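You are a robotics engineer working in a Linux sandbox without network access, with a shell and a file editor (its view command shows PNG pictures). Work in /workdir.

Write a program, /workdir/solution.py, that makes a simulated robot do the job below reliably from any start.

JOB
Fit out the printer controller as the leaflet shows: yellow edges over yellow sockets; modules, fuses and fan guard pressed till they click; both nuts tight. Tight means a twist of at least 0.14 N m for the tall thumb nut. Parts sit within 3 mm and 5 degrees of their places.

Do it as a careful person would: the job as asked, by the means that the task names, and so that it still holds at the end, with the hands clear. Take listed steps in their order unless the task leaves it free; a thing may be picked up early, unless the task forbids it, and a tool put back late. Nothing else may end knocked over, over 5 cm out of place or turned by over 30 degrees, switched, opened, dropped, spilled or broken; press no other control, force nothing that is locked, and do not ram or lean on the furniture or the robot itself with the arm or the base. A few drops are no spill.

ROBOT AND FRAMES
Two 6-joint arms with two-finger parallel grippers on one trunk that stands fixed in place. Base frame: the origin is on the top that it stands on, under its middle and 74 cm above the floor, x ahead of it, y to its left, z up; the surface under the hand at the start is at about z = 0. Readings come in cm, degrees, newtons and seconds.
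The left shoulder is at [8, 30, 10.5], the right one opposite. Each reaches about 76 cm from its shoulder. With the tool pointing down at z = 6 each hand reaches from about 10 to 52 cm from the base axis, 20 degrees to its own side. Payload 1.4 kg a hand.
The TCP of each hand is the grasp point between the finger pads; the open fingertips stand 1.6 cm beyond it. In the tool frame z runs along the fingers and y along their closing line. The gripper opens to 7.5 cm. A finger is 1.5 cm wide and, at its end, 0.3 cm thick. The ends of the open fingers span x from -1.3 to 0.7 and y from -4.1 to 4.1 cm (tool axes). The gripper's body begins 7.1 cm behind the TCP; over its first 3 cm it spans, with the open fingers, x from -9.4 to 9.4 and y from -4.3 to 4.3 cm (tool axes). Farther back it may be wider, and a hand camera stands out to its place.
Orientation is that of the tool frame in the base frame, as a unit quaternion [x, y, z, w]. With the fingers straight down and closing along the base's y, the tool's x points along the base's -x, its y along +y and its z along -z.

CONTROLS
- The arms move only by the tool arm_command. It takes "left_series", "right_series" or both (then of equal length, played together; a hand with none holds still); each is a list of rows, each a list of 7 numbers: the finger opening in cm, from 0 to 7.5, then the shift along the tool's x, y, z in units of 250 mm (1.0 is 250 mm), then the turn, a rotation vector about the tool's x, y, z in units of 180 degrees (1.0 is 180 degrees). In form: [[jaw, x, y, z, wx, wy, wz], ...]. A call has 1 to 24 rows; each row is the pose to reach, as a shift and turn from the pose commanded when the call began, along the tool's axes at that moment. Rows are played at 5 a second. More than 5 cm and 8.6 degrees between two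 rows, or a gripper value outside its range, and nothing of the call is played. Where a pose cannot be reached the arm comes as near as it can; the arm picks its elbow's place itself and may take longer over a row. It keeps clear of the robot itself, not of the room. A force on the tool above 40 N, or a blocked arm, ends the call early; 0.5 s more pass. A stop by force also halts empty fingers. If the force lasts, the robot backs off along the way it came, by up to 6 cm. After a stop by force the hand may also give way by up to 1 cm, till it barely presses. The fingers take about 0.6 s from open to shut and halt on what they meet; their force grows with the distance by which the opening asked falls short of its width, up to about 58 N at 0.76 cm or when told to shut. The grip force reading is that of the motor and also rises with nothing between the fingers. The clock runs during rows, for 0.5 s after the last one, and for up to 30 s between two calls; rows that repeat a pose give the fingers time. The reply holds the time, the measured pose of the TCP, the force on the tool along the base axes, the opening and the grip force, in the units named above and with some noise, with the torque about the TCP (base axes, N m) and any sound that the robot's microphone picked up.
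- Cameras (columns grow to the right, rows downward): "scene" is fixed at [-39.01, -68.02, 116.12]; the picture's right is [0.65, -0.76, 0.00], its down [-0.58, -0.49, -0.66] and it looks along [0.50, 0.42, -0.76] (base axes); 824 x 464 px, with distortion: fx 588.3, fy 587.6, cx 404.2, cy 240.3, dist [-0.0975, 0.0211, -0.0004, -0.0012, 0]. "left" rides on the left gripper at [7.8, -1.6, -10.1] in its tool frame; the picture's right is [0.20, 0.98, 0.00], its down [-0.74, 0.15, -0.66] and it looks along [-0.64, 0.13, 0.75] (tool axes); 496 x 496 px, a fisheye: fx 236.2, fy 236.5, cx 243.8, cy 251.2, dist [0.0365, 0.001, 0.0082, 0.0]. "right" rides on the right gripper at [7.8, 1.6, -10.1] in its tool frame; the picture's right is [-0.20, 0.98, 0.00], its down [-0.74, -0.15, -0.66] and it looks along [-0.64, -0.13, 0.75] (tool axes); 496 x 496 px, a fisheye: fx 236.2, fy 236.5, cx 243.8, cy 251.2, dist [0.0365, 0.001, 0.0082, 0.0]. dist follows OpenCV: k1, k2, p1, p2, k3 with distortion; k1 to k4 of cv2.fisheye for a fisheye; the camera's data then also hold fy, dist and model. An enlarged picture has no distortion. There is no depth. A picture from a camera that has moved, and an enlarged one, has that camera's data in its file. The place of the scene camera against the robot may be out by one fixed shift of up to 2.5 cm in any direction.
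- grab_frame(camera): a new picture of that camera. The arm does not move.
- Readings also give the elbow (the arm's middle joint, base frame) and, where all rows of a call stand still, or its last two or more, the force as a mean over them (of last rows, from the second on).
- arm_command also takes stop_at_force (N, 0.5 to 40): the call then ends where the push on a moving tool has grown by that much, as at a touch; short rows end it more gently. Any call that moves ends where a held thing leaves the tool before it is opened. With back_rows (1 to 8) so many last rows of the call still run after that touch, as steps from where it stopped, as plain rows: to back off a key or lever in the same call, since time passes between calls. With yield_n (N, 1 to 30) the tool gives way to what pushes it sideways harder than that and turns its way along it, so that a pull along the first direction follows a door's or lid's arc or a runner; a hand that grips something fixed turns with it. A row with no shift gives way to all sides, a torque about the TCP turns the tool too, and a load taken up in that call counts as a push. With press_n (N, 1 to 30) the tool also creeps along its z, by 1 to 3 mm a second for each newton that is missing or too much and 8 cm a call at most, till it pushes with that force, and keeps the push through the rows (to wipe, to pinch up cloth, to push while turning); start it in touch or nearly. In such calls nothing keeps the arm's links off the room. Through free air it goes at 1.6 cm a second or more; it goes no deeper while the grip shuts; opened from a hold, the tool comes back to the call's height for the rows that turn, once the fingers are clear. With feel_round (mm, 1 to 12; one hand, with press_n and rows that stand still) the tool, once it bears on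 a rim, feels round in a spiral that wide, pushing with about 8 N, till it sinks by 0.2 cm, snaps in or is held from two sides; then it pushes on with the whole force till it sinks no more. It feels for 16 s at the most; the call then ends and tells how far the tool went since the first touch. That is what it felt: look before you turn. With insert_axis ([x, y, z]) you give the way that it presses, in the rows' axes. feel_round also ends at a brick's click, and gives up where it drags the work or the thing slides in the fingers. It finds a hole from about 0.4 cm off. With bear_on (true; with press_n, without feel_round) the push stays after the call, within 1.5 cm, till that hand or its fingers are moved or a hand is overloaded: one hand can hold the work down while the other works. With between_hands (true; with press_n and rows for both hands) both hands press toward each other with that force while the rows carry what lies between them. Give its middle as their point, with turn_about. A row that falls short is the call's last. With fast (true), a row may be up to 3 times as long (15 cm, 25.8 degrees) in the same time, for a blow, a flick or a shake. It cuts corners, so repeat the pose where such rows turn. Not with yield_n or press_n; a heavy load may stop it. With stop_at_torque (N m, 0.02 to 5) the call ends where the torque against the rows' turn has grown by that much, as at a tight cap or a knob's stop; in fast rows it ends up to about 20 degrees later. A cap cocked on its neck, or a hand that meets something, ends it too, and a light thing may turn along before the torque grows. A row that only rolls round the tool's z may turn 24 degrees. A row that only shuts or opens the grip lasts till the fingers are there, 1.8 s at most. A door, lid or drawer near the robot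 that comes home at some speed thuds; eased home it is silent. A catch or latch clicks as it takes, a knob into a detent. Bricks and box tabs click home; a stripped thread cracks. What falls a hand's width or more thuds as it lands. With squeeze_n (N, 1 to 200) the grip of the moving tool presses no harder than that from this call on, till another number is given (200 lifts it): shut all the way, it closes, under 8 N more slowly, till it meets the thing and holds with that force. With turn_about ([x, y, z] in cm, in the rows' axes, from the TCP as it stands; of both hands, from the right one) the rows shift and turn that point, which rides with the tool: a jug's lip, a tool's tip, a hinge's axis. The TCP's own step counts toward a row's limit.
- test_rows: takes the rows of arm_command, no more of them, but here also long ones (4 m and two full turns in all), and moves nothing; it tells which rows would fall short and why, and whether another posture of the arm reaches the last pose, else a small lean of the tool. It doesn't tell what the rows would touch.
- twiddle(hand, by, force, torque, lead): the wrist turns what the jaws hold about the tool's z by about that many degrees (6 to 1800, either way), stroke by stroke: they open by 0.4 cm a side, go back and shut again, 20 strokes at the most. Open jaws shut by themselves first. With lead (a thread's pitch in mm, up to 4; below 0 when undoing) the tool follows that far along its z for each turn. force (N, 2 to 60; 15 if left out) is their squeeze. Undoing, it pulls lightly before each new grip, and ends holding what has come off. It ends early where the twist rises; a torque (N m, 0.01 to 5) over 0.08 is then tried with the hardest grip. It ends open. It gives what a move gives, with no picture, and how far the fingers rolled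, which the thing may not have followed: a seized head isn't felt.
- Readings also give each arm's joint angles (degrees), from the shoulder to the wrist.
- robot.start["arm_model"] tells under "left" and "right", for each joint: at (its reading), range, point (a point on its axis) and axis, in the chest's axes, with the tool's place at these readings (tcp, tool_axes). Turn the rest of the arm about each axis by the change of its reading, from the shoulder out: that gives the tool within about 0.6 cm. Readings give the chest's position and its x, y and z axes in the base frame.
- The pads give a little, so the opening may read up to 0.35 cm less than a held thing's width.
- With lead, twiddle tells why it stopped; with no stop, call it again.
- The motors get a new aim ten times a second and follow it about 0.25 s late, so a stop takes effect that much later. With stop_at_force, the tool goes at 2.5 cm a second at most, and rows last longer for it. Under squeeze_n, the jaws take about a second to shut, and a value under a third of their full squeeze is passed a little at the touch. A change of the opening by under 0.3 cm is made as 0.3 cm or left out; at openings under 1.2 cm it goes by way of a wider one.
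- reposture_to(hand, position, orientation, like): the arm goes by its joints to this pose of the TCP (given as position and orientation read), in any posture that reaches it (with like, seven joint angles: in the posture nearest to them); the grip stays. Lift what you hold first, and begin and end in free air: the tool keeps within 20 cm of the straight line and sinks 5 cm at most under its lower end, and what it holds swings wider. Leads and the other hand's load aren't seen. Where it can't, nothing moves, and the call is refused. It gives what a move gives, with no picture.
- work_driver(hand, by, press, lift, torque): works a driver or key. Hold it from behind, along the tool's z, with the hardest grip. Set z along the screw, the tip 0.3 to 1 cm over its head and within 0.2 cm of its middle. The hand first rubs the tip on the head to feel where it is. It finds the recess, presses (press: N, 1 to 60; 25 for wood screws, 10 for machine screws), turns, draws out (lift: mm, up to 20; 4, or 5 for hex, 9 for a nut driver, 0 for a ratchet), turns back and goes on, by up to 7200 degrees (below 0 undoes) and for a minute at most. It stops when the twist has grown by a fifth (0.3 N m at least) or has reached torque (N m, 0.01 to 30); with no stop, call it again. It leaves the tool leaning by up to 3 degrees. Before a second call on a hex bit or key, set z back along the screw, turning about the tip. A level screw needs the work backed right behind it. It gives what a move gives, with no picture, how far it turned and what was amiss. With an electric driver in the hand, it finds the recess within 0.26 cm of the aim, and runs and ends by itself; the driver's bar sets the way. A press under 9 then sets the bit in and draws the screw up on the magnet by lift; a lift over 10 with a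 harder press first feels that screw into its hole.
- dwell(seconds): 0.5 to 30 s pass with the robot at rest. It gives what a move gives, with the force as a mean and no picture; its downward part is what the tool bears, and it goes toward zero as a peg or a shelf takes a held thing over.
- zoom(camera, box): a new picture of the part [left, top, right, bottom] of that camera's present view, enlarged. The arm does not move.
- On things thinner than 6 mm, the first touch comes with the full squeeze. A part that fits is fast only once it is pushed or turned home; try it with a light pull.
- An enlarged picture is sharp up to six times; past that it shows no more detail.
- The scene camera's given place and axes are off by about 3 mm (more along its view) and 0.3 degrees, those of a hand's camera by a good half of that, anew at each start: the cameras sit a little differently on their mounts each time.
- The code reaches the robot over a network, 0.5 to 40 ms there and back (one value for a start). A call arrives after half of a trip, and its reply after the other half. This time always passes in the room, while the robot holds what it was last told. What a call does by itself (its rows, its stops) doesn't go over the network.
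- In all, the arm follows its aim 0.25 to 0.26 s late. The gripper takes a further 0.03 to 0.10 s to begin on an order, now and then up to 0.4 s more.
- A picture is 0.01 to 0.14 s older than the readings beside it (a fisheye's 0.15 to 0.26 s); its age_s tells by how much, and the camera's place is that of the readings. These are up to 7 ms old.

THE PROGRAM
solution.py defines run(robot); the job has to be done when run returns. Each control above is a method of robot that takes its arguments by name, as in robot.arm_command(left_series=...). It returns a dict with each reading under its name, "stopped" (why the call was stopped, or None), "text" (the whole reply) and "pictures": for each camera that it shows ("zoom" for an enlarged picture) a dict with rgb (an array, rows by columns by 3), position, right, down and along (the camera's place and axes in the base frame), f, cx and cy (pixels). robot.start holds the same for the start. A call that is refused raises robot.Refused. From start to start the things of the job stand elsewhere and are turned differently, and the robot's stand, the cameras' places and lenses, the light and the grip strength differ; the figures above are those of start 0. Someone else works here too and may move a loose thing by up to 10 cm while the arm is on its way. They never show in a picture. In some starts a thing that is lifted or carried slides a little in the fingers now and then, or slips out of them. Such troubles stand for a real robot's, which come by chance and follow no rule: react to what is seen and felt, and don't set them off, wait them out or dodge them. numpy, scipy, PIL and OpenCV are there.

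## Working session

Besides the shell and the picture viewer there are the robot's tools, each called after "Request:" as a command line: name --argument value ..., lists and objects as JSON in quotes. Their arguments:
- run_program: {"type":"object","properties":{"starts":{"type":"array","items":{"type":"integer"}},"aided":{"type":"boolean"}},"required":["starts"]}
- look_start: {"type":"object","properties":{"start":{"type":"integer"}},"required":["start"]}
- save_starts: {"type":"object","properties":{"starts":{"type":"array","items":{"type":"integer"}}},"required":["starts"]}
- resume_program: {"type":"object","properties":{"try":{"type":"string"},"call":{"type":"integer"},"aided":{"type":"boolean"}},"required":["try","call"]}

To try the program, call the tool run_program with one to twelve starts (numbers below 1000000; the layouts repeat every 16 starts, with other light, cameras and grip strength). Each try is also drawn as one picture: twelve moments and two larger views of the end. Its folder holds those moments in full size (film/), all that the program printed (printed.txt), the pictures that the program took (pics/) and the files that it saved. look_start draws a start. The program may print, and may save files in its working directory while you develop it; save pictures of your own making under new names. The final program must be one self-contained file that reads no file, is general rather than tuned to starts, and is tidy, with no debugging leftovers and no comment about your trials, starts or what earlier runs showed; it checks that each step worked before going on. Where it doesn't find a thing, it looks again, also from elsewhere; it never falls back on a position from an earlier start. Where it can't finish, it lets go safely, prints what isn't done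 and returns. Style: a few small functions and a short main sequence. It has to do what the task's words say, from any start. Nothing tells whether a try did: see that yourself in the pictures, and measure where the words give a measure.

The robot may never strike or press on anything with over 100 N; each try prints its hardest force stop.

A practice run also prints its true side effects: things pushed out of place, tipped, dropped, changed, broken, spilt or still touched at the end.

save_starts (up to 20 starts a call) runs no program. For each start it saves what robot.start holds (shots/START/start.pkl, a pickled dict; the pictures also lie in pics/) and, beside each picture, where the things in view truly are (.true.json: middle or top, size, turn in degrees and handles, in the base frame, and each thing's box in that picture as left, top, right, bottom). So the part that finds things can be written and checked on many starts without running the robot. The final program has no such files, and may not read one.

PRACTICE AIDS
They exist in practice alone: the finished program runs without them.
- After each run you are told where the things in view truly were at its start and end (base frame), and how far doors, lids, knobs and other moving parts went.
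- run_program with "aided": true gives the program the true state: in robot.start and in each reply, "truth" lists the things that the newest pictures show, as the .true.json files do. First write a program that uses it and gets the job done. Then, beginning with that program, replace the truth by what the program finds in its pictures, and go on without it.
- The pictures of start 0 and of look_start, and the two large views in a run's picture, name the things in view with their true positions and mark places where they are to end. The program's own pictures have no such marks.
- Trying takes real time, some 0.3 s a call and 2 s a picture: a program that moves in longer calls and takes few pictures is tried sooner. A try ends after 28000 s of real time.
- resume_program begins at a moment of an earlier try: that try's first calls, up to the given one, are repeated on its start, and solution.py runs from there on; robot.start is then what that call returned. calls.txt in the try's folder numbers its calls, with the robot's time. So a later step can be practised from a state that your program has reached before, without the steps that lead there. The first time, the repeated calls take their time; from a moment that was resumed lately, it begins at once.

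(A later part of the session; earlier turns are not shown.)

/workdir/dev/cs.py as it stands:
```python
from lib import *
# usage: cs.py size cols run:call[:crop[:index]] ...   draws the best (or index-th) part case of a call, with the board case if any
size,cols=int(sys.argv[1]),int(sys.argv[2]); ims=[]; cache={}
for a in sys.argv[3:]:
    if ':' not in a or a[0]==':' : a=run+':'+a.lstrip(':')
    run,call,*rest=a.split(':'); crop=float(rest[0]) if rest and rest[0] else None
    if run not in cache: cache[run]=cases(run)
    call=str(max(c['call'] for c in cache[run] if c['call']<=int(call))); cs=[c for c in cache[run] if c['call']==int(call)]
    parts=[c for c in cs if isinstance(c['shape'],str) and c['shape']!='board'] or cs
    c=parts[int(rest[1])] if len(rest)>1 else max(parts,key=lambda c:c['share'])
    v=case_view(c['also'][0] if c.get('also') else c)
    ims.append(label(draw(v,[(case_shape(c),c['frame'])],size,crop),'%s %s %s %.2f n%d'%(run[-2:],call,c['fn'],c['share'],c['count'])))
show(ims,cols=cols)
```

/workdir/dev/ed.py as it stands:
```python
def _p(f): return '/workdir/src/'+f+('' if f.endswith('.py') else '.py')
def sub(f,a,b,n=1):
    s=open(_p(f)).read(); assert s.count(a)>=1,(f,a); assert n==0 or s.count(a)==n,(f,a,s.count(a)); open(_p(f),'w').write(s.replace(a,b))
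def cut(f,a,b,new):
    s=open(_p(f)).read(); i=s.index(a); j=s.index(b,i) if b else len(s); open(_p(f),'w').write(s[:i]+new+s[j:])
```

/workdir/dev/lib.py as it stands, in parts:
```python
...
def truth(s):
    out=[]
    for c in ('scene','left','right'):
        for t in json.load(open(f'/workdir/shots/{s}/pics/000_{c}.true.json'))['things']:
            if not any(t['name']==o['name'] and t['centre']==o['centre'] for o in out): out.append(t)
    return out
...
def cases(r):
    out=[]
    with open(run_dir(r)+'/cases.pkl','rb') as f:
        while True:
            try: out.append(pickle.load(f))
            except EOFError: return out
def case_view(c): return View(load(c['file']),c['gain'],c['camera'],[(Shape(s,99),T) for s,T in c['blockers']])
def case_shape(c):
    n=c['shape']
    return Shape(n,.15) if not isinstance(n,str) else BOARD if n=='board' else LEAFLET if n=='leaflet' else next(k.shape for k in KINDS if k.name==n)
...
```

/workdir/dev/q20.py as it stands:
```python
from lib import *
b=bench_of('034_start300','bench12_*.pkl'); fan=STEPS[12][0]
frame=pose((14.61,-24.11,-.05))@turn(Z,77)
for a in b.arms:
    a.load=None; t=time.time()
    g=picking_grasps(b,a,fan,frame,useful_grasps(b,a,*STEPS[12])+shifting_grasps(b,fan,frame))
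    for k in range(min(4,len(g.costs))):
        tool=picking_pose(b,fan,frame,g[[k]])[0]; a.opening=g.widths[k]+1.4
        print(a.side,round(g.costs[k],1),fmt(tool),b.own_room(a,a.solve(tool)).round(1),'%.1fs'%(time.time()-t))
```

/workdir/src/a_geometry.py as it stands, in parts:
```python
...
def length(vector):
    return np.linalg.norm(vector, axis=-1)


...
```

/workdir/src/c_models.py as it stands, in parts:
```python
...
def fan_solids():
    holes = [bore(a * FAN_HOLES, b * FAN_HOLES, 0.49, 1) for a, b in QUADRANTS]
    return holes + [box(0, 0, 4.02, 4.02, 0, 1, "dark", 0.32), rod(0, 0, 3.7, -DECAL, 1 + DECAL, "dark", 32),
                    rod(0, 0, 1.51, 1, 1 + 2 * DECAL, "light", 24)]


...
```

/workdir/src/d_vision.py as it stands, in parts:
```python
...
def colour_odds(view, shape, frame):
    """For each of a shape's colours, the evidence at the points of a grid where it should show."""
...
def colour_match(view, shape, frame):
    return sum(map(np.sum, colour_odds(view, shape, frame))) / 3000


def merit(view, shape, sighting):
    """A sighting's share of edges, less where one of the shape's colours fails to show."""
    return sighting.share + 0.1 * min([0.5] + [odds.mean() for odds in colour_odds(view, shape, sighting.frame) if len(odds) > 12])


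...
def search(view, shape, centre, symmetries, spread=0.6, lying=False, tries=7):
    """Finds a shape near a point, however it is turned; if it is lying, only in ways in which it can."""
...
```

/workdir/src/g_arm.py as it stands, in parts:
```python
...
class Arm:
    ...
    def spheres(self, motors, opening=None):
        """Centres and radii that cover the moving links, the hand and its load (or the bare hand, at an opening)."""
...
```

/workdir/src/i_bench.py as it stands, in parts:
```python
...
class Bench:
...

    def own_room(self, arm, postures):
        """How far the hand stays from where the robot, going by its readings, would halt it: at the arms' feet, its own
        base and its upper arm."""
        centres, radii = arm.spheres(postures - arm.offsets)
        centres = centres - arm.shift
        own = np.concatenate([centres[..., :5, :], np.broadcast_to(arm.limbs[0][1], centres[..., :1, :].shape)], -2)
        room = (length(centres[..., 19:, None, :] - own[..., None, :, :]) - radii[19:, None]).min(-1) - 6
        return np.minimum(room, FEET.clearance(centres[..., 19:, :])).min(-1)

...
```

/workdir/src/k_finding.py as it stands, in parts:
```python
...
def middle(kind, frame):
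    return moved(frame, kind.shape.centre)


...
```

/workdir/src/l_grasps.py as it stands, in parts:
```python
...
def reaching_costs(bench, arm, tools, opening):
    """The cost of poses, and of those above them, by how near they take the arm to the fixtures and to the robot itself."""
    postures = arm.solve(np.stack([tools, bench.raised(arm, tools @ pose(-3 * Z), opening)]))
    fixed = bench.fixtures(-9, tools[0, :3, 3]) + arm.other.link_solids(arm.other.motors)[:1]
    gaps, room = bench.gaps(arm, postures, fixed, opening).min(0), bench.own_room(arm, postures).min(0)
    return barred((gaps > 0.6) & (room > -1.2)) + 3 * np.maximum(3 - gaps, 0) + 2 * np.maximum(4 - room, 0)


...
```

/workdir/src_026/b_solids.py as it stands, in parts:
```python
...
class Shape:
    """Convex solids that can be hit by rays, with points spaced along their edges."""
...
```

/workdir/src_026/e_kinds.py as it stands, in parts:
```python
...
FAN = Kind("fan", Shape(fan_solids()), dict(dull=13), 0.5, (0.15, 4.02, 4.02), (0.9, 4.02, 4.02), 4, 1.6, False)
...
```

```bash
cd /workdir/dev; export OMP_NUM_THREADS=1 OPENBLAS_NUM_THREADS=1; python - <<'EOF'
from ed import *
sub('i_bench','def own_room(self, arm, postures):','def own_room(self, arm, postures, opening=None):')
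sub('i_bench','arm.spheres(postures - arm.offsets)','arm.spheres(postures - arm.offsets, opening)')
sub('l_grasps','bench.own_room(arm, postures).min(0)','bench.own_room(arm, postures, opening).min(0)')
sub('l_grasps','(room > -1.2)','(room > -0.6)')
EOF
python q20.py; ls benches; cat gs.py | head -30; cd ..; dev/res 034_start300 12
```

```text
left 58.6 [15.84 -23.06 1.72 z(-0.40 -0.34 -0.85) x(-0.65 -0.55 0.52)] 0.0 0.9s
right 38.6 [14.93 -24.18 1.79 z(-0.20 0.05 -0.98) x(-0.95 0.22 0.21)] 1.0 0.8s
0.pkl
1.pkl
10.pkl
13.pkl
14.pkl
15.pkl
2.pkl
3.pkl
4.pkl
5.pkl
6.pkl
7.pkl
8.pkl
9.pkl
import re,glob,sys,collections
st=collections.defaultdict(list)
for r in sorted(glob.glob('/workdir/runs/%s*'%sys.argv[1])):
    cur=None; ctx=''
    for l in open(r+'/log.txt'):
        m=re.match(r'\s*(\d+)\s+[\d.]+ ( *)(.*)',l)
        if not m: continue
        t=m[3]
        if re.match('pick_up|hand_over',t): ctx=t[:4]
        if t.startswith('take_hold'): cur=dict(call=m[1],kind=re.match(r'take_hold \w+ (\D+?) \[',t)[1],ind=len(m[2]),shuts=[],last=None,ctx=ctx,end=''); continue
        if cur:
            g=re.search(r'jaw ([\d.]+) gap ([\d.]+)',t)
            if len(m[2])<=cur['ind'] :
                st[cur['ctx'],cur['kind']].append((r[-2:],cur['call'],cur['shuts'],cur['end'])); cur=None; continue
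            if 'SETBACK' in t: cur['end']=t[8:30]
            if g:
                if g[1]=='0.00':
                    if cur['last']!='0.00': cur['shuts'].append(0)
                    cur['shuts'][-1]=float(g[2])
                cur['last']=g[1]
for k,v in sorted(st.items()):
    print(k,len(v),'first ok',sum(len(e[2])==1 and not e[3] for e in v),'; '.join('%s:%s%s%s'%(e[0],e[1],e[2],'X' if e[3] else '') for e in v if e[2] and (len(e[2])>1 or e[3]))[:420])
2388 lines
call 1205
```

```bash
cd /workdir/dev; wc -l p?.py; cat p3.py | head -40; python - <<'EOF'
from lib import *
for s in range(16):
    print(s,[(t['name'][-8:],t['centre'][:2]) for t in truth(s) if t['size'][0]<5 and (min(length(np.array(t['centre'][:2])-(6,y)) for y in (30,-30))<17 or t['centre'][0]<17)])
EOF
```

```text
  17 p1.py
  10 p2.py
  14 p3.py
  56 pm.py
  97 total
from lib import *
b=load_bench('benches/6.pkl',None); b.chart=Chart(); b.notes=[]; a=b.arms[0]; print(a.chain.limits.T, a.offsets)
for z in (2,6,10,13):
  for tilt in (0,12,24,36):
    r=np.arange(10,80,.5); P=lambda yaw:a.slack(pose(np.c_[6+r,30+0*r,0*r+z])@turn(Y,-tilt)@turn(Z,yaw)@DOWN)>4
    print(z,tilt,[(float(r[P(yaw)].min(initial=99)),float(r[P(yaw)].max(initial=0))) for yaw in (0,90)],end='  ')
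  print()
k=RELAY; g=top_grasps(k)+side_grasps(k); d=54
F=pose((6+d*.9,30+d*.436,k.lying_height))@turn(Z,26+40)@turn(X,90)@pose(-k.shape.centre)
T,sunk,skew=picking_poses(k,F,g,3.); st=angle_between(T[:,:3,2],-Z); ok=(st<42)&(skew<36)&(a.slack(T)>4)
print(np.c_[st,sunk,a.slack(T),a.slack(T@pose(-3*Z)),a.slack(b.raised(a,T@pose(-3*Z),3))][ok]); c=middle(k,F)
for t in T[ok]:
    cs,rs=a.spheres(a.solve(t),3); print(b.gaps(a,a.solve(t),b.fixtures(-3,c),3),(cs[7:,2]-rs[7:])[rs[7:]>0].min(),b.folded(a,a.solve(t)))
print(b.leaflet[:3,3])
0 [('ling fan', [10.4, -6.1]), ('s driver', [7.0, 6.8]), ('d driver', [20.9, 34.7]), ('er relay', [16.8, 3.7]), ('er relay', [12.5, 10.3])]
1 [('s driver', [12.4, -6.9])]
2 [('s driver', [14.5, 14.1]), ('s driver', [12.4, 7.9]), ('humb nut', [13.4, -18.8])]
3 [('humb nut', [20.2, -34.5])]
4 [('s driver', [12.4, 14.8]), ('s driver', [20.7, 24.3]), ('humb nut', [10.6, -8.5]), ('humb nut', [13.1, -2.5])]
5 [('er relay', [20.0, 22.3]), ('een fuse', [13.2, 4.0]), ('humb nut', [20.0, -37.2])]
6 [('ling fan', [16.0, 16.6]), ('s driver', [11.5, 50.5]), ('an guard', [11.3, 6.9])]
7 [('een fuse', [17.1, 18.4]), ('an guard', [13.7, -9.2])]
8 [('ling fan', [14.8, -22.6]), ('red fuse', [16.0, 50.1]), ('an guard', [16.4, -12.3]), ('humb nut', [10.5, 4.5])]
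9 [('s driver', [16.7, 13.7]), ('s driver', [20.0, 28.1]), ('an guard', [12.2, -42.8])]
10 [('ling fan', [10.9, -13.3])]
11 []
12 [('ling fan', [14.9, -23.9]), ('an guard', [15.4, -7.2]), ('humb nut', [21.2, -31.4])]
13 [('ling fan', [20.6, -35.8]), ('an guard', [16.0, -14.0])]
14 [('ling fan', [12.8, -62.6]), ('s driver', [16.6, 10.6])]
15 [('s driver', [22.0, 29.7]), ('s driver', [7.7, -0.7]), ('humb nut', [13.9, -25.2]), ('humb nut', [14.1, -55.8])]
```

Request:
resume_program --try "034_start300" --call 1205

```text
start 300: the program ran to its end; ended at 2372 s after 59 calls; force stops 0; side effects: none; picture: runs/038_start300/film.png
truly, at the start (base frame, cm): controller lid middle [45.4, -39.5, 3.1], turned 12.0 degrees; cooling fan middle [14.9, -23.9, 0.5], turned -13.0 degrees; axis driver middle [20.7, 17.1, 0.7], turned -126.0 degrees; axis driver middle [49.3, -0.4, 0.7], turned -105.0 degrees; axis driver middle [31.6, 7.3, 0.9], turned 90.0 degrees; feed driver middle [24.7, -10.7, 0.8], turned 168.0 degrees; heater relay middle [52.6, 31.6, 0.8], turned -151.0 degrees; heater relay middle [47.2, -9.5, 0.8], turned -56.0 degrees; radio module middle [44.0, 36.4, 0.8], turned -149.0 degrees; red fuse middle [28.7, 24.8, 0.8], turned -6.0 degrees; green fuse middle [31.8, 32.0, 0.9], turned 149.0 degrees; fan guard middle [15.4, -7.2, 0.4], turned -7.0 degrees; tall thumb nut middle [20.0, -16.4, 1.0], turned 137.0 degrees; tall thumb nut middle [21.2, -31.4, 1.0], turned 54.0 degrees; parts pad middle [34.0, 22.0, 0.3], turned -90.0 degrees; fuse holder middle [46.0, 22.0, 0.6], turned -90.0 degrees
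truly, at the end (base frame, cm): controller lid middle [34.0, -5.1, 4.7], turned 90.0 degrees; cooling fan middle [19.6, 3.0, 0.5], turned -55.0 degrees; axis driver middle [36.6, -3.2, 2.7], turned -90.0 degrees; axis driver middle [36.6, -6.8, 2.7], turned -90.0 degrees; heater relay middle [31.6, -3.2, 2.7], turned -90.0 degrees; heater relay middle [31.6, 0.4, 2.6], turned -90.0 degrees; radio module middle [31.7, -6.9, 2.3], turned -91.0 degrees; red fuse middle [33.0, -10.7, 2.4], turned 90.0 degrees; green fuse middle [30.4, -10.6, 2.4], turned 90.0 degrees; fan guard middle [15.4, -7.2, 0.4], turned -7.0 degrees; tall thumb nut middle [34.0, -14.2, 4.1], turned 178.0 degrees; parts pad middle [34.0, 22.0, 0.3], turned -90.0 degrees; fuse holder middle [46.0, 22.0, 0.6], turned -90.0 degrees; filament carton middle [63.0, 55.0, 10.3], turned -87.0 degrees
stopped nowhere to look from
038_start300 t 2372 real 140 calls 1264
```

```bash
cd /workdir; dev/lg 038_start300 1205 1232 . 170 | head -70; cat src/k_finding.py | sed -n 1,60p; grep -n "def follow" -A22 src/*.py
```

```text
1205 STEP 12
1205 fetch fan (0, 0, 6.19)
1205 pick_up fan
1205 find fan
1205 inspect right fan [14.25 -24. .6]
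1205 park left
1206 l 20 j2.86 g2.86 f0 p [26.18 40.5 22.85] F [1 0 0]
1207 r 14 j2.52 g2.52 f0 p [22.63 -24.36 14.71] F [1 1 2]
1208 r 13 j2.52 g2.52 f0 p [14.86 -25.46 11.89] F [1 0 0]
1209 identify right fan [14.75 -24.5 .6]
1210 ~ search drv <[13.55 -25.10 1.44 z(.29 -.12 -.95)] .19>
1210 ~ search relay <[14.61 -22.77 -.40 z(.12 -.95 .29)] .11>
1210 ~ search radio <[14.93 -22.94 .46 z(.01 -.98 .21)] .04>
1210 ~ search nut <[12.57 -24.71 .49 z(.85 -.18 .49)] .48>
1210 ~ search fan <[14.89 -24.17 -.16 z(.00 .01 1.00)] .67>
1210 = identify (fan, [14.86 -24.16 -.08 z(.00 .01 1.00)])
1210 = inspect [14.86 -24.16 -.08 z(.00 .01 1.00)]
1210 = find (right, [14.86 -24.16 -.08 z(.00 .01 1.00)])
1211 r 10 j5.42 g5.42 f0 p [16.08 -24.69 5.32] F [0 1 0]
1211 take_hold right fan [14.86 -24.16 -.08 z(.00 .01 1.00)] [3.32 4.92] False
1211 close_in right fan [14.86 -24.16 -.08 z(.00 .01 1.00)]
1212 ~ track fan <[14.45 -24.05 -.01 z(.01 .00 1.00)] .66>
1213 r 6 j5.42 g5.42 f0 p [15.52 -24.49 4.21] F [-1 0 1]
1214 ~ track fan <[14.41 -23.97 -.02 z(.01 .01 1.00)] .67>
1215 r 7 j5.42 g5.42 f0 p [15.13 -24.3 2.56] F [1 -1 2]
1215 = close_in [14.41 -23.97 -.02 z(.01 .01 1.00)]
1216 r 2 j.00 g3.90 f60 p [15.06 -24.27 2.54] F [1 0 1]
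1217 r 2 j.00 g3.90 f59 p [15.06 -24.27 2.54] F [0 -1 2]
1218 r 7 j.00 g3.90 f60 p [15.83 -24.42 6.04] F [-1 1 -1]
1218 = pick_up right
1218 look_in_hand right
1219 ~ track fan <[15.17 -24.15 3.45 z(.01 .00 1.00)] .48>
1219 SETBACK nowhere to look from
1219 take_stock
1220 r 2 j.00 g3.90 f60 p [15.84 -24.42 6.05] F [0 0 -1]
1220 fetch fan (0, 0, 6.19)
1220 look_in_hand right
1221 ~ track fan <[15.18 -24.15 3.45 z(.01 .00 1.00)] .48>
1221 SETBACK nowhere to look from
1221 take_stock
1222 r 2 j.00 g3.90 f60 p [15.85 -24.42 6.05] F [1 0 -1]
1222 fetch fan (0, 0, 6.19)
1222 look_in_hand right
1223 ~ track fan <[15.18 -24.14 3.46 z(.01 .00 1.00)] .48>
1223 SETBACK nowhere to look from
1223 take_stock
1224 r 2 j.00 g3.90 f60 p [15.85 -24.42 6.05] F [0 1 -1]
1224 fetch fan (0, 0, 6.19)
1224 look_in_hand right
1225 ~ track fan <[15.19 -24.14 3.47 z(.01 .00 1.00)] .48>
1225 SETBACK nowhere to look from
1225 take_stock
1226 r 2 j.00 g3.90 f59 p [15.86 -24.41 6.06] F [0 0 -1]
1226 fetch fan (0, 0, 6.19)
1226 look_in_hand right
1227 ~ track fan <[15.20 -24.14 3.47 z(.01 .00 1.00)] .48>
1227 SETBACK nowhere to look from
1227 take_stock
1228 r 2 j.00 g3.90 f60 p [15.86 -24.41 6.06] F [0 0 -2]
1228 fetch fan (0, 0, 6.19)
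1228 look_in_hand right
1229 ~ track fan <[15.20 -24.14 3.47 z(.01 .00 1.00)] .48>
1229 SETBACK nowhere to look from
1229 take_stock
1230 r 2 j.00 g3.90 f60 p [15.87 -24.41 6.06] F [0 0 0]
1230 fetch fan (0, 0, 6.19)
1230 look_in_hand right
1231 ~ track fan <[15.21 -24.14 3.47 z(.01 .00 1.00)] .48>
1231 SETBACK nowhere to look from
1231 take_stock
# ---------------------------------------------------------------- finding a part

SURE, LIKELY, SEEN = 0.42, 0.3, 0.25  # shares of a part's edges that show: beyond doubt, enough to name it, enough to follow it
STRAY_CELL = 0.1


def middle(kind, frame):
    return moved(frame, kind.shape.centre)


def look_at(bench, arm, point, nearest):
    """Brings a camera near a point, somewhat aslant and from a new side, and takes what it shows into the chart."""
    if abs(point[1] - arm.other.tool[1, 3]) < 45:
        bench.park(arm.other)
    tools = bench.viewpoints(arm, point, (nearest, 48), count=8000)
    rays = (tools @ arm.mount)[:, :3, 3] - point
    stale = sum(np.maximum(30 - angle_between(rays, ray), 0) / 7 for spot, ray in bench.looks if length(spot - point) < 3)
    bench.go_to_best(arm, tools, bench.effort(arm, tools) + (length(rays) / 17) ** 3 + abs(angle_between(rays, Z) - 25) / 8 + stale)
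    bench.looks.append((point, moved(arm.tool, arm.mount[:3, 3]) - point))
    bench.chart.add(bench_view(bench, arm))


def grounded(bench, kind, eye, frame):
    """A pose slid along the line of sight till the part rests on what is under it."""
    centre, lowest = middle(kind, frame), moved(frame, kind.shape.corners)[:, 2].min()
    rise = np.clip(lowest, -0.1, bench.chart.ground(centre, kind.shape.radius) + 0.1) - lowest
    return pose((centre - eye) * rise / (centre - eye)[2]) @ frame


def lookalikes(kind):
    return [other for other in KINDS if other is kind or any({kind, other} <= group for group in ALIKE)]


def is_loose(bench, kind, eye, frame):
    """Whether a part could be lying like this, and isn't one of those that have been fitted."""
    centre = middle(kind, frame)
    offsets = [middle(other, bench.board @ pose(place)) - centre for other, place in bench.fitted if other in lookalikes(kind)]
    return (apart(frame, grounded(bench, kind, eye, frame))[0] < 0.07 * length(centre - eye)
            and all(length(offset) > 1.8 or length(np.cross(offset, unit(centre - eye))) > 0.8 for offset in offsets))


def shows_its_colour(view, kind, frame):
    odds = dict(zip(np.array(COLOURS)[np.unique(kind.shape.colours)], colour_odds(view, kind.shape, frame)))
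    telling = odds.get(next(iter(kind.looks)))
    return telling is None or telling.sum() > 0.7 * max(len(telling), 12)


def identify(bench, arm, kind, point):
    """The kind of the part at a point, which is thought to be of the kind given, and its pose; or None, None."""
    view, best = arm.close_view(point, 1.2 * kind.shape.radius + 2), (0, None, None)
    for other in lookalikes(kind):
        centre = point + (other.lying_height - 0.6) * Z
        seen = search(view, other.shape, centre, other.symmetries, 0.8 + 0.15 * other.shape.radius, True)
        worth, odds = merit(view, other.shape, seen), np.concatenate(colour_odds(view, other.shape, seen.frame))
        if (worth > (LIKELY if other.shape.radius < 2.5 else SURE) and odds.mean() > 0.2 and shows_its_colour(view, other, seen.frame)
                and is_loose(bench, other, view.eye, seen.frame)):
            likes = grounded(bench, other, view.eye, seen.frame) @ other.likenesses
            best = max(best, (worth * odds.mean() * other.shape.radius, other, likes[likes[:, 2, 2].argmax()]), key=lambda entry: entry[0])
    return best[1:]

src/k_finding.py:137:def follow(view, kind, guesses, spread, lying=False):
src/k_finding.py-138-    """A part's pose near the first of some guesses."""
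src/k_finding.py-139-    shape, guess = kind.shape, guesses[0]
src/k_finding.py-140-
src/k_finding.py-141-    def oddness(frame):
src/k_finding.py-142-        return lying * shape.tilt(frame) + min(apart(like(kind, frame, guess), guess)[1], 50)
src/k_finding.py-143-
src/k_finding.py-144-    seen = track(view, shape, guesses, spread, tries=3)
src/k_finding.py-145-    if lying and shape.tilt(seen.frame) > 8:
src/k_finding.py-146-        seen = ranked(view, shape, [seen, track(view, shape, [shape.laid_level(seen.frame)], 0.8)], oddness)[0]
src/k_finding.py-147-    if seen.share < SURE * kind.clarity:
src/k_finding.py-148-        seen = ranked(view, shape, [seen, search(view, shape, middle(kind, guess), kind.symmetries, spread, lying)], oddness)[0]
src/k_finding.py-149-    if kind.ways_round == 1:
src/k_finding.py-150-        turned = fit(view, shape, seen.frame @ turn(Z, 180, shape.centre * (0, 1, 0)), 0.1)
src/k_finding.py-151-        seen = turned if turned.share > seen.share + 0.06 else seen
src/k_finding.py-152-    if seen.share < SEEN * kind.clarity or colour_match(view, shape, seen.frame) < 0.005:
src/k_finding.py-153-        raise Setback("a part is out of sight")
src/k_finding.py-154-    return like(kind, seen.frame, guess)
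src/k_finding.py-155-
src/k_finding.py-156-
src/k_finding.py-157-def like(kind, frame, guess):
src/k_finding.py-158-    """Of the poses in which a part looks the same as in one, the nearest to a guess."""
src/k_finding.py-159-    likes = frame @ kind.likenesses
```

```bash
cd /workdir/dev; export OMP_NUM_THREADS=1 OPENBLAS_NUM_THREADS=1; python cs.py 400 3 038_start300:1214 :1219 :1221; grep -n "def colour_odds" -A32 ../src/d_vision.py; cat ../src/e_kinds.py | sed -n 1,61p | grep -n "FAN\|clarity"; grep -n "^FAN\|def fan" -A6 ../src/c_models.py
```

```text
195:def colour_odds(view, shape, frame):
196-    """For each of a shape's colours, the evidence at the points of a grid where it should show."""
197-    centre = moved(frame, shape.centre)
198-    points = moved(pose(centre) @ view.facing(centre), grid(36, shape.radius / 18))
199-    hit = shape.cast(moved(inverse(frame), view.eye), (points - view.eye).reshape(-1, 3) @ frame[:3, :3])[1]
200-    odds = evidence(view.sample(view.pixels(points), 2)).reshape(len(hit), -1)
201-    hit[~view.shows(points).ravel()] = NOTHING
202-    return [odds[hit == colour, colour] for colour in np.unique(shape.colours)]
203-
204-
205-def colour_match(view, shape, frame):
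206-    return sum(map(np.sum, colour_odds(view, shape, frame))) / 3000
207-
208-
209-def merit(view, shape, sighting):
210-    """A sighting's share of edges, less where one of the shape's colours fails to show."""
211-    return sighting.share + 0.1 * min([0.5] + [odds.mean() for odds in colour_odds(view, shape, sighting.frame) if len(odds) > 12])
212-
213-
214-def ranked(view, shape, sightings, oddness):
215-    """The sightings by how much of the picture they explain, the best first. Oddness gives the degrees by which a pose
216-    is otherwise than expected."""
217-    most = max(sighting.count for sighting in sightings) + 1
218-    return sorted(sightings, key=lambda s: oddness(s.frame) / 300 - s.weight / most - colour_match(view, shape, s.frame))
219-
220-
221-def track(view, shape, guesses, spread, focus=None, radius=None, leeway=(0.5, 10), tries=1):
222-    """Finds a shape within spread cm of one of some poses, judged by what lies within radius of its focus."""
223-    focus, cell = shape.centre if focus is None else focus, 2 * (radius or shape.radius) / CELLS
224-    centre = moved(guesses[0], focus)
225-    frame = pose(centre) @ view.facing(centre)
226-    templates = np.array([template(shape, inverse(frame) @ guess, length(centre - view.eye), cell) for guess in guesses])
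227-    scores, shifts = best_shifts(view, shape, templates, frame, cell, spread)
22:    clarity: float = 1  # how well its edges show
48:           most_lean=7, seating=0.68, clarity=0.65)
49:FAN = Kind("fan", Shape(fan_solids()), dict(dull=13), 0.5, (0.15, 4.02, 4.02), (0.9, 4.02, 4.02), 4, 1.6, False)
51:KINDS = [AXIS_DRIVER, FEED_DRIVER, RELAY, RADIO, GREEN_FUSE, RED_FUSE, LID, NUT, FAN, GUARD]
52:ALIKE = [{AXIS_DRIVER, RADIO, RELAY, NUT, FAN}, {FEED_DRIVER, RED_FUSE}]
61:         + [(FAN, (0, 0, LID_REST + 4.59)), (GUARD, (0, 0, LID_REST + 5.59))])
44:def fan_solids():
45-    holes = [bore(a * FAN_HOLES, b * FAN_HOLES, 0.49, 1) for a, b in QUADRANTS]
46-    return holes + [box(0, 0, 4.02, 4.02, 0, 1, "dark", 0.32), rod(0, 0, 3.7, -DECAL, 1 + DECAL, "dark", 32),
47-                    rod(0, 0, 1.51, 1, 1 + 2 * DECAL, "light", 24)]
48-
49-
50-def guard_solids():
```

View /workdir/pics/m.png

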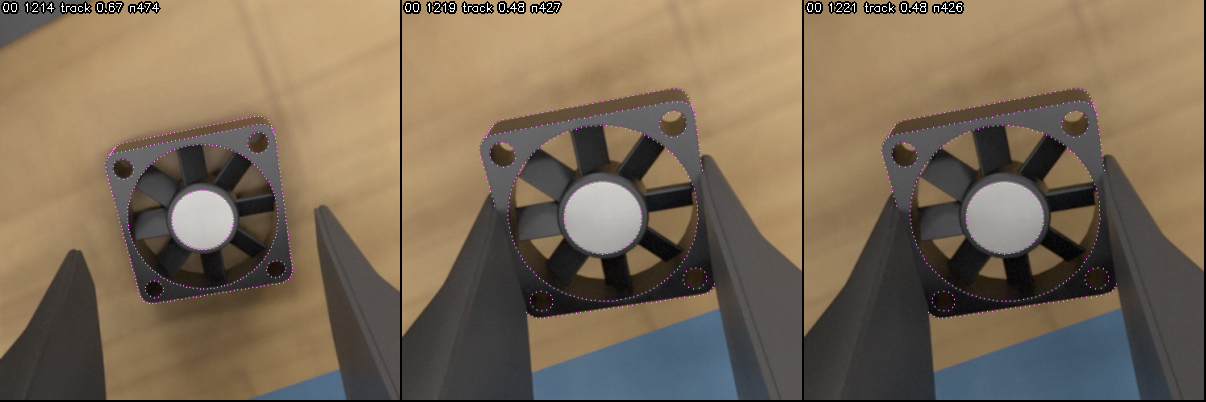

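```bash
cd /workdir/dev; export OMP_NUM_THREADS=1 OPENBLAS_NUM_THREADS=1; cat > q22.py <<'EOF'
from lib import *
import collections
out=collections.defaultdict(list)
for r in ['038_start300']+['034_start%d'%s for s in range(300,312)]:
    for c in cases(r):
        if c['fn']=='track' and isinstance(c['shape'],str) and c['shape'] in sys.argv[1:] and c['share']>.25 and (r[:3]!='038' or c['call']<1222):
            v=case_view(c); sh=case_shape(c); od=colour_odds(v,sh,c['frame'])
            out[c['shape']].append((colour_match(v,sh,c['frame']),c['share'],r[-3:],c['call'],[round(float(o.mean()),2) for o in od if len(o)]))
for k,v in out.items():
    v.sort(); print(k,len(v),np.percentile([e[0] for e in v],[0,5,25,50]).round(3))
    for e in v[:5]: print('   %.3f %.2f'%e[:2],*e[2:])
EOF
python q22.py fan 'fan guard' 'thumb nut' relay; sed -n 1,34p ../src/b_solids.py; grep -n "def evidence" -A10 ../src/*.py
```

```text
fan 236 [-0.08  0.03  0.09  0.15]
   -0.081 0.46 302 1188 [-0.65, 2.06, 0.0]
   -0.038 0.48 300 1219 [-0.45, 2.07, 0.0]
   -0.029 0.45 302 1186 [-0.38, 2.07, 0.0]
   -0.027 0.53 302 1184 [-0.38, 2.07, 0.0]
   -0.020 0.48 300 1221 [-0.36, 2.07, 0.0]
relay 535 [-0.13  0.08  0.12  0.16]
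   -0.126 0.43 306 555 [0.35, 1.14, -1.33]
   -0.010 0.30 304 349 [-2.3, 1.14, -0.06]
   -0.008 0.39 300 406 [1.18, -0.11]
   0.005 0.34 304 404 [-2.39, 0.04]
   0.024 0.35 304 409 [-1.47, 0.2]
thumb nut 596 [0.01 0.08 0.12 0.13]
   0.015 0.63 310 870 [0.13, 0.0]
   0.017 0.38 309 773 [0.48, 0.09, 0.0]
   0.021 0.29 308 847 [0.62, 0.11, 0.0]
   0.023 0.30 307 853 [1.09, 0.12, 0.0]
   0.026 0.31 300 796 [0.17, 0.0]
fan guard 222 [0.13 0.21 0.31 0.44]
   0.128 0.80 303 1174 [3.44, 0.0]
   0.147 0.73 300 1534 [3.42, 0.0]
   0.161 0.70 307 1067 [3.45, 0.0]
   0.168 0.71 300 1530 [3.42, 0.0]
   0.172 0.77 301 1096 [3.43, 0.0]
# ---------------------------------------------------------------- colours

MAT = np.array([66, 92, 119]) / 255
PALETTE = {  # ranges of hue, saturation and brightness, once a picture is balanced on the mat
    "blue": (218, 234, 0.55, 1.00, 0.10, 9.00),
    "red": (-2, 9, 0.50, 1.00, 0.12, 9.00),
    "green": (115, 138, 0.35, 1.00, 0.14, 9.00),
    "yellow": (39, 54, 0.55, 1.00, 0.12, 9.00),
    "teal": (165, 190, 0.45, 1.00, 0.07, 9.00),
    "dark": (-180, 180, 0.00, 0.22, 0.00, 0.27),
    "grey": (-180, 180, 0.00, 0.16, 0.08, 0.60),
    "light": (-180, 180, 0.00, 0.20, 0.22, 9.00),
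    "board": (124, 145, 0.28, 0.62, 0.12, 0.60),
    "mat": (205, 214, 0.33, 0.52, 0.12, 0.80),
    "wood": (26, 35, 0.48, 0.72, 0.12, 1.00),
    "pink": (-15, -5, 0.30, 0.45, 0.25, 1.20),
    "hole": (-180, 180, 0.00, 1.00, 0.00, 9.00),
}
COLOURS, RANGES, NOTHING = list(PALETTE), np.array(list(PALETTE.values()), np.float32), -1
BACKGROUND = np.array([dict(mat=1, wood=1, pink=1, dark=0.3, board=0.3, light=0.1).get(c, 0) for c in COLOURS], np.float32)


def likeness(rgb, ranges):
    """From 0 to 1: how well pixels fit ranges of the palette. Dull and dark pixels are judged leniently."""
    hue, saturation, value = np.moveaxis(cv2.cvtColor(rgb, cv2.COLOR_RGB2HSV)[..., None], -2, 0)
    hue_from, hue_to, dullest, fullest, darkest, brightest = np.moveaxis(ranges, -1, 0)
    off_hue = abs((hue - (hue_from + hue_to) / 2 + 180) % 360 - 180) - (hue_to - hue_from) / 2
    misses = (off_hue / (3.5 + 0.5 / (saturation * value + 0.001)),
              np.maximum(dullest - saturation, saturation - fullest) / (0.07 + 0.012 / (value + 0.001)),
              np.maximum(darkest - value, value - brightest) / (0.02 + 0.2 * value))
    return np.exp(-sum(np.maximum(miss, 0) ** 2 for miss in misses))


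# ---------------------------------------------------------------- shapes made of convex solids
../src/d_vision.py:66:def evidence(rgb):
../src/d_vision.py-67-    """For each colour, the log odds that a pixel shows it rather than some background."""
../src/d_vision.py-68-    alike = likeness(rgb, RANGES)
../src/d_vision.py-69-    odds = np.log((alike + 0.03) / ((alike * BACKGROUND).max(-1, keepdims=True) + 0.03))
../src/d_vision.py-70-    return odds * (np.array(COLOURS) != "hole")
../src/d_vision.py-71-
../src/d_vision.py-72-
../src/d_vision.py-73-def patch(view, frame, cell, cells, colours):
../src/d_vision.py-74-    """Evidence of colours and of edge directions in a square that faces the camera."""
../src/d_vision.py-75-    points = moved(frame, grid(cells * FINER, cell / FINER))
../src/d_vision.py-76-    rgb = view.sample(view.pixels(points), cell / FINER * view.focal / length(frame[:3, 3] - view.eye))
```

```bash
cd /workdir/dev; export OMP_NUM_THREADS=1 OPENBLAS_NUM_THREADS=1; python cs.py 300 4 034_start306:555 034_start304:349 034_start300:406 034_start302:1184 :1188 034_start300:1215; cd ..; dev/lg 034_start302 1180 1200 . 130 | head -30; dev/lg 034_start300 1215 1215 . 130
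```

```text
1180 r 4 press_n 1 j5.42 g5.45 f0 p [11.09 -64.46 2.32] F [-1 2 2]
1180 = close_in [12.33 -63.25 .15 z(.01 .02 1.00)]
1181 r 2 j.00 g3.89 f55 p [11.06 -64.71 2.32] F [0 2 0]
1182 r 2 j.00 g3.89 f55 p [11.06 -64.72 2.33] F [0 1 0]
1183 r 7 j.00 g3.89 f55 p [11.18 -64.8 6.] F [0 -1 -1]
1183 = pick_up right
1183 look_in_hand right
1184 ~ track fan <[12.77 -63.30 4.22 z(.01 .03 1.00)] .53>
1185 r 11 j.00 g3.89 f55 p [3.79 -64.63 13.28] F [0 2 0]
1186 ~ track fan <[6.43 -63.29 11.80 z(-.40 .09 .91)] .45>
1187 r 10 j.00 g3.89 f55 p [-2.46 -55.72 14.68] F [-2 -2 0]
1188 ~ track fan <[.52 -55.41 12.87 z(-.29 .52 .81)] .46>
1189 r 13 j.00 g3.89 f55 p [-1.19 -53.03 20.38] F [-1 2 -2]
1189 = fetch (right, [34.12 -20.09 6.19 z(.00 .00 1.00)])
1189 carry_out
1190 r 14 j.00 g3.89 f55 p [29.87 -43.72 15.64] F [0 0 1]
1191 r 14 j.00 g3.89 f55 p [33.55 -19. 11.71] F [-1 -2 0]
1191 post_watcher
1192 l 18 j2.87 g2.87 f0 p [36.17 -1.66 20.06] F [-3 1 0]
1193 ~ track shape <[34.21 -20.18 -.10 z(.00 .00 1.00)] .57>
1193 ~ fit shape <[34.21 -20.18 -.10 z(.00 .00 1.00)] .59>
1194 ~ track shape <[34.14 -20.09 -.22 z(.00 -.00 1.00)] .77>
1194 ~ fit shape <[34.14 -20.08 -.21 z(.01 -.00 1.00)] .76>
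1194 ~ fit2 fan <[33.78 -19.86 9.66 z(-.01 -.04 1.00)] .31>
1194 ~ track fan <[33.76 -20.06 9.90 z(.00 -.01 1.00)] .69>
1194 ~ track fan <[33.75 -20.04 10.00 z(.01 -.00 1.00)] .60>
1194 ~ fit2 fan <[33.75 -20.10 9.96 z(.00 .00 1.00)] .62>
1194 miss [-.49 .06 3.87] [0. .1 .3] v2 held [.21 .02 1.58 z(-.01 -.00 -1.00)]
1195 r 8 j.00 g3.89 f55 p [33.96 -19.18 9.74] F [0 0 0]
1196 r 6 j.00 g3.89 f55 p [33.96 -19.07 9.55] F [-2 -1 -1]
1215 ~ search drv <[14.64 -23.92 3.83 z(.13 .45 -.88)] .08>
1215 ~ search relay <[13.83 -24.94 .26 z(.19 .93 .32)] .19>
1215 ~ search radio <[13.79 -23.86 -.01 z(.28 .56 .78)] .04>
1215 ~ search nut <[14.60 -25.64 .20 z(.18 .93 .31)] .32>
1215 ~ search fan <[14.00 -23.31 -.19 z(.04 -.01 1.00)] .69>
1215 = identify (None, None)
1215 strays fan
1215 park left
```

View /workdir/pics/m.png

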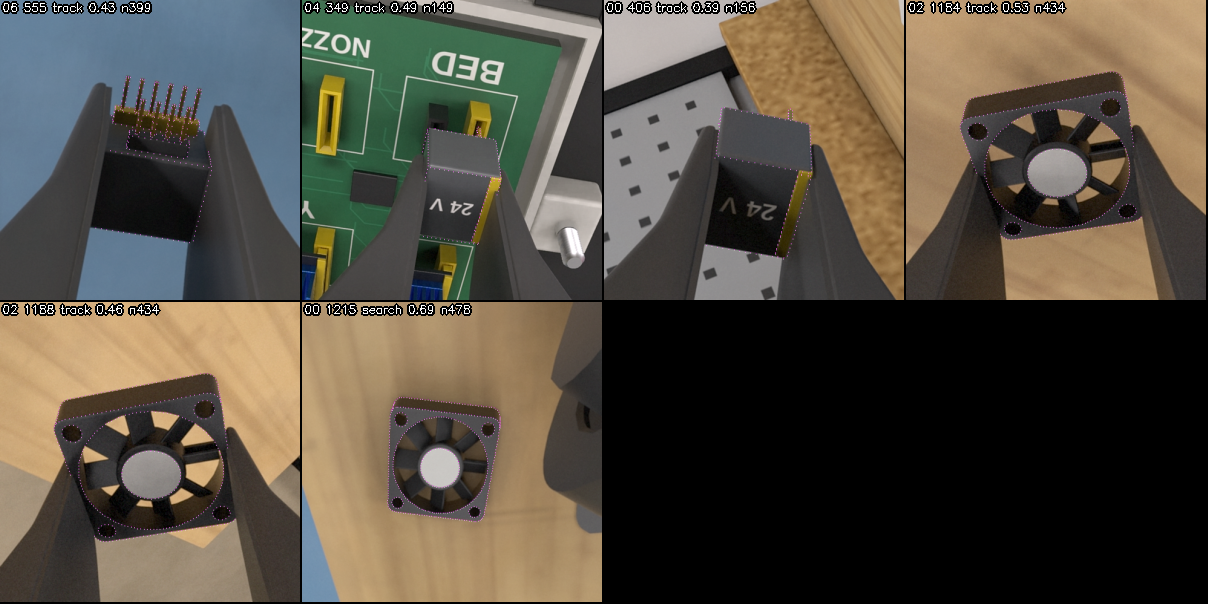

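```bash
cd /workdir/dev; export OMP_NUM_THREADS=1 OPENBLAS_NUM_THREADS=1; cat > q23.py <<'EOF'
from lib import *
so=fan_solids(); new=[(l,h,'hole' if i==5 else c) for i,(l,h,c) in enumerate(so)]; print([s[2] for s in so],[s[2] for s in new])
NEW=Shape(new); OLD=FAN.shape; T=[];F=[]
for r in ['038_start300']+['034_start%d'%s for s in range(300,312)]:
    for c in cases(r):
        if c['fn']=='search' and c['shape']=='fan' and c['share']>.25:
            v=case_view(c); e=[c['share']]
            for sh in (OLD,NEW): e+=[np.concatenate(colour_odds(v,sh,c['frame'])).mean(),merit(v,sh,type('S',(),dict(share=c['share'],frame=c['frame'])))]
            a=list(c['args']); s=search(v,NEW,*a,**c['kw']); e+=[s.share,length(middle(FAN,s.frame)-middle(FAN,c['frame']))]
            print(r[-3:],c['call'],np.round(e,2))
EOF
python q23.py | sort -k3 | awk 'NR<=48'
```

```text
['hole', 'hole', 'hole', 'hole', 'dark', 'dark', 'light'] ['hole', 'hole', 'hole', 'hole', 'dark', 'hole', 'light']
302 415 [ 0.25 -0.98  0.15 -1.27  0.03  0.19  2.69]
310 245 [ 0.26 -0.29  0.23 -0.83  0.09  0.21  1.35]
305 1029 [ 0.26 -0.36  0.22 -0.86  0.09  0.19  1.28]
303 884 [ 0.27 -0.35  0.24 -0.88  0.1   0.22  1.27]
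301 644 [ 0.28 -0.12  0.26 -0.59  0.17  0.2   1.64]
307 347 [ 0.28 -0.43  0.24 -0.82  0.14  0.25  1.6 ]
310 425 [ 0.31 -0.55  0.09 -0.96  0.09  0.23  1.29]
303 638 [ 0.32  0.09  0.32 -0.29  0.27  0.23  1.7 ]
300 963 [ 0.32 -0.24  0.29 -0.63  0.21  0.2   1.53]
302 989 [ 0.32 -0.27  0.29 -0.66  0.2   0.23  1.27]
310 420 [ 0.33 -0.13  0.32 -0.67  0.19  0.23  1.87]
303 902 [ 0.34  0.    0.33 -0.36  0.27  0.22  1.57]
309 333 [ 0.34 -0.2   0.31 -0.73  0.19  0.24  1.65]
307 849 [ 0.34 -0.35  0.3  -0.81  0.19  0.21  2.09]
303 854 [ 0.34 -0.45  0.29 -0.23  0.29  0.34  1.12]
310 1041 [ 0.38 -0.34  0.35 -0.86  0.21  0.28  1.84]
311 509 [0.25 1.02 0.25 0.35 0.25 0.25 0.  ]
302 468 [0.33 0.43 0.38 0.11 0.33 0.22 1.12]
303 352 [0.33 0.79 0.33 0.33 0.33 0.26 0.19]
305 867 [0.34 0.45 0.14 0.15 0.14 0.26 1.04]
300 786 [0.34 0.66 0.1  0.37 0.1  0.25 0.64]
304 771 [0.35 0.66 0.4  0.37 0.35 0.24 0.91]
311 961 [0.36 0.44 0.41 0.04 0.36 0.24 1.34]
305 847 [0.36 0.48 0.41 0.18 0.36 0.28 2.28]
306 484 [0.38 0.84 0.43 0.7  0.38 0.51 0.59]
306 624 [0.58 0.44 0.58 0.29 0.58 0.62 0.  ]
300 1394 [0.59 0.33 0.59 0.14 0.57 0.63 0.  ]
308 666 [0.59 1.02 0.64 0.81 0.59 0.53 0.83]
300 1260 [0.6  0.37 0.6  0.51 0.6  0.67 0.38]
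304 1149 [0.6  0.58 0.6  0.19 0.59 0.64 0.  ]
302 433 [0.6  1.06 0.65 1.06 0.65 0.13 3.62]
310 530 [0.62 0.06 0.6  0.09 0.59 0.68 0.01]
304 954 [0.62 0.34 0.62 0.21 0.62 0.69 0.  ]
300 1446 [0.62 0.52 0.62 0.38 0.62 0.68 0.  ]
307 1005 [0.64 0.44 0.64 0.27 0.64 0.68 0.  ]
300 1288 [0.65 0.36 0.65 0.22 0.65 0.7  0.  ]
300 1418 [0.65 0.48 0.65 0.24 0.65 0.7  0.  ]
306 1276 [0.65 0.61 0.65 0.37 0.65 0.71 0.02]
300 1369 [0.66 0.23 0.66 0.22 0.66 0.72 0.  ]
300 1210 [0.66 0.3  0.66 0.23 0.66 0.71 0.  ]
300 1341 [0.66 0.38 0.66 0.23 0.66 0.71 0.  ]
302 424 [0.67 0.13 0.66 0.28 0.67 0.75 0.  ]
300 1210 [0.67 0.26 0.67 0.24 0.67 0.72 0.01]
305 1221 [0.67 0.37 0.67 0.22 0.67 0.72 0.  ]
310 267 [0.68 0.24 0.68 0.18 0.67 0.73 0.  ]
302 1171 [0.68 0.25 0.68 0.25 0.68 0.74 0.  ]
300 1313 [0.68 0.28 0.68 0.22 0.68 0.74 0.  ]
```

```bash
cd /workdir/dev; export OMP_NUM_THREADS=1 OPENBLAS_NUM_THREADS=1; python cs.py 300 4 034_start302:433 034_start308:666 034_start306:484 034_start310:530; sed -n 60,136p ../src/k_finding.py
```

```text
def inspect(bench, arm, kind, point):
    """Looks for a part about a point; gives its pose, or None. What else is found there is noted."""
    look_at(bench, arm, point, 30 if kind is LID else 20)
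    nearby = [spot for spot in bench.chart.spots(kind) if length(spot[:2] - point[:2]) < 2 + 0.3 * kind.shape.radius]
    point = min(nearby, key=lambda spot: length(spot - point), default=point)
    found, frame = identify(bench, arm, kind, point)
    bench.note(point if found is None else middle(found, frame) - (found.lying_height - 0.6) * Z, found)
    return frame if found is kind else None


def unexplained(view, shape, frame, kind):
    """Points just over the board's shape where a picture shows a kind's colours though it shouldn't, the largest patch
    first. The board's lettering, which is thin and bright, and the lid's open hood are left out."""
    eye, points = moved(inverse(frame), view.eye), moved(pose(2 * Z) @ turn(Z, 30), grid(round(26 / STRAY_CELL), STRAY_CELL))
    depths, colours = (values.reshape(*points.shape[:2], 1) for values in shape.cast(eye, (points - eye).reshape(-1, 3)))
    hits = eye + np.minimum(depths, 9) * (points - eye)
    expected = cv2.dilate((colours == np.arange(len(COLOURS))).astype(np.uint8), np.ones((5, 5)))
    rgb = view.sample(view.pixels(moved(frame, points)), 1)
    alike = likeness(cv2.morphologyEx(rgb, cv2.MORPH_OPEN, np.ones((5, 5))), RANGES)
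    own = [colour for colour in np.unique(kind.shape.colours) if COLOURS[colour] not in ("light", "hole")]
    odd = ((expected * alike).max(-1) < 0.15) & (alike[..., own].max(-1) > 0.6)
    odd &= (abs(hits) < (6.7, 10.3, LID_REST + 4)).all(-1) & view.shows(moved(frame, points), 6)
    odd = cv2.morphologyEx(odd.astype(np.uint8), cv2.MORPH_OPEN, np.ones((3, 3)))
    count, labels = cv2.connectedComponents(cv2.dilate(odd, np.ones((5, 5))))
    patches = sorted((hits[labels * odd == label] for label in range(1, count)), key=len, reverse=True)
    return [moved(frame, patch.mean(0) + 0.65 * unit(eye - patch.mean(0))) for patch in patches if len(patch) * STRAY_CELL ** 2 > 0.7]


def strays(bench, kind):
    """Looks for a part that may have fallen onto the board."""
    shape, centre = board_shape(bench), moved(bench.board, 2 * Z)
    arm = bench.nearest(centre)
    try:
        look_at(bench, arm, centre, 24)
    except NoWay:
        return []
    view = arm.close_view(centre, 14)
    return unexplained(view, shape, track(view, shape, [bench.board], 1.0, leeway=(0.5, 1)).frame, kind)


def leads(bench, kind):
    """Points to look at, each chosen when the last has failed: where a kind was seen, then the board if it is gone from
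    there, then likely spots that haven't been looked at; then the like on a new chart."""
    def noted():
        return [point for point, found in bench.notes[::-1] if found is kind]

    for count in range(3):
        if count:
            chart_anew(bench)
        if count or noted():
            yield from noted()[:1]
            for _ in range(2):
                yield from strays(bench, kind)[:2]
        for _ in range(9):
            spots = [spot for spot in bench.chart.spots(kind) if all(length(spot[:2] - point[:2]) > 2.2 for point, _ in bench.notes)]
            yield from (noted() + spots)[:1]


def find(bench, kind):
    """A loose part's pose, and the arm that saw it."""
    for point in leads(bench, kind):
        arm = bench.nearest(point)
        bench.note(point, None)
        with contextlib.suppress(NoWay):
            frame = inspect(bench, arm, kind, point)
            if frame is not None:
                return arm, frame
    raise DeadEnd("a part isn't to be found")


def tilted(kind, frame, axis, step, count):
    """A pose, and the same turned about its middle by up to so many steps either way."""
    return turn(axis, step * np.array(sorted(range(-count, count + 1), key=abs)), middle(kind, frame)) @ frame
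```

View /workdir/pics/m.png

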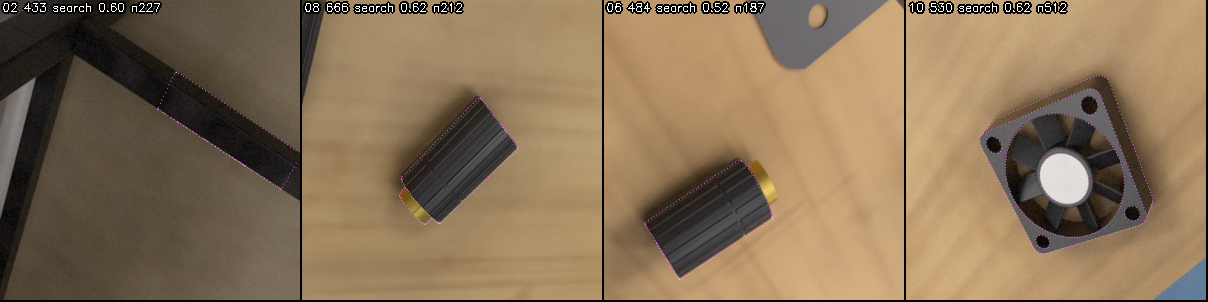

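```bash
cd /workdir; dev/lg 034_start302 433 433 . 130; dev/lg 034_start308 666 666 . 130; dev/lg 034_start310 530 530 . 130|tail -4; grep -h "= identify" runs/034_start*/log.txt | sed 's/.*= identify (//; s/,.*z(/ z(/; s/) x.*//' | grep -i "fan\|guard\|lid" | awk '{k=$1" "$2; if($2 ~ /^z/) k=$1; print k, $NF}' | sort | uniq -c; grep -h "= identify (None" runs/034_start*/log.txt | wc -l;  grep -c "chart_anew" runs/034_start*/log.txt
```

```text
433 ~ search drv <[51.30 58.00 1.40 z(-.02 -.01 -1.00)] .03>
433 ~ search relay <[50.35 59.63 .18 z(-.40 -.92 -.05)] .03>
433 ~ search radio <[50.38 59.05 -.37 z(-.44 -.79 -.43)] .02>
433 ~ search nut <[49.22 58.23 .40 z(1.00 -.01 -.01)] .09>
433 ~ search fan <[47.92 57.83 -.82 z(.01 .90 .44)] .60>
433 = identify (None, None)
433 chart_anew
433 sweep
433 park right
666 ~ search drv <[11.94 -2.57 2.17 z(.58 .29 -.76)] .19>
666 ~ search relay <[13.31 -.47 .55 z(-.56 -.75 .35)] .28>
666 ~ search radio <[13.40 -1.50 3.07 z(-.47 -.63 -.62)] .11>
666 ~ search nut <[14.75 -3.32 1.15 z(-.80 .60 .00)] .62>
666 ~ search fan <[14.91 -.11 -1.52 z(-.43 -.57 -.70)] .59>
666 = identify (nut, [14.80 -3.27 1.06 z(-.80 .60 .00)])
666 = inspect [14.80 -3.27 1.06 z(-.80 .60 .00)]
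666 = find (right, [14.80 -3.27 1.06 z(-.80 .60 .00)])
530 ~ search fan <[16.07 16.17 -.10 z(-.00 .00 1.00)] .62>
530 = identify (None, None)
530 inspect right relay [1. -7.5 .6]
530 park left
      1 fan 0.99
     25 fan 1.00
     12 fan guard 1.00
     14 lid 1.00
70
runs/034_start300/log.txt:2
runs/034_start301/log.txt:1
runs/034_start302/log.txt:2
runs/034_start303/log.txt:2
runs/034_start304/log.txt:1
runs/034_start305/log.txt:2
runs/034_start306/log.txt:4
runs/034_start307/log.txt:1
runs/034_start308/log.txt:1
runs/034_start309/log.txt:1
runs/034_start310/log.txt:3
runs/034_start311/log.txt:1
```

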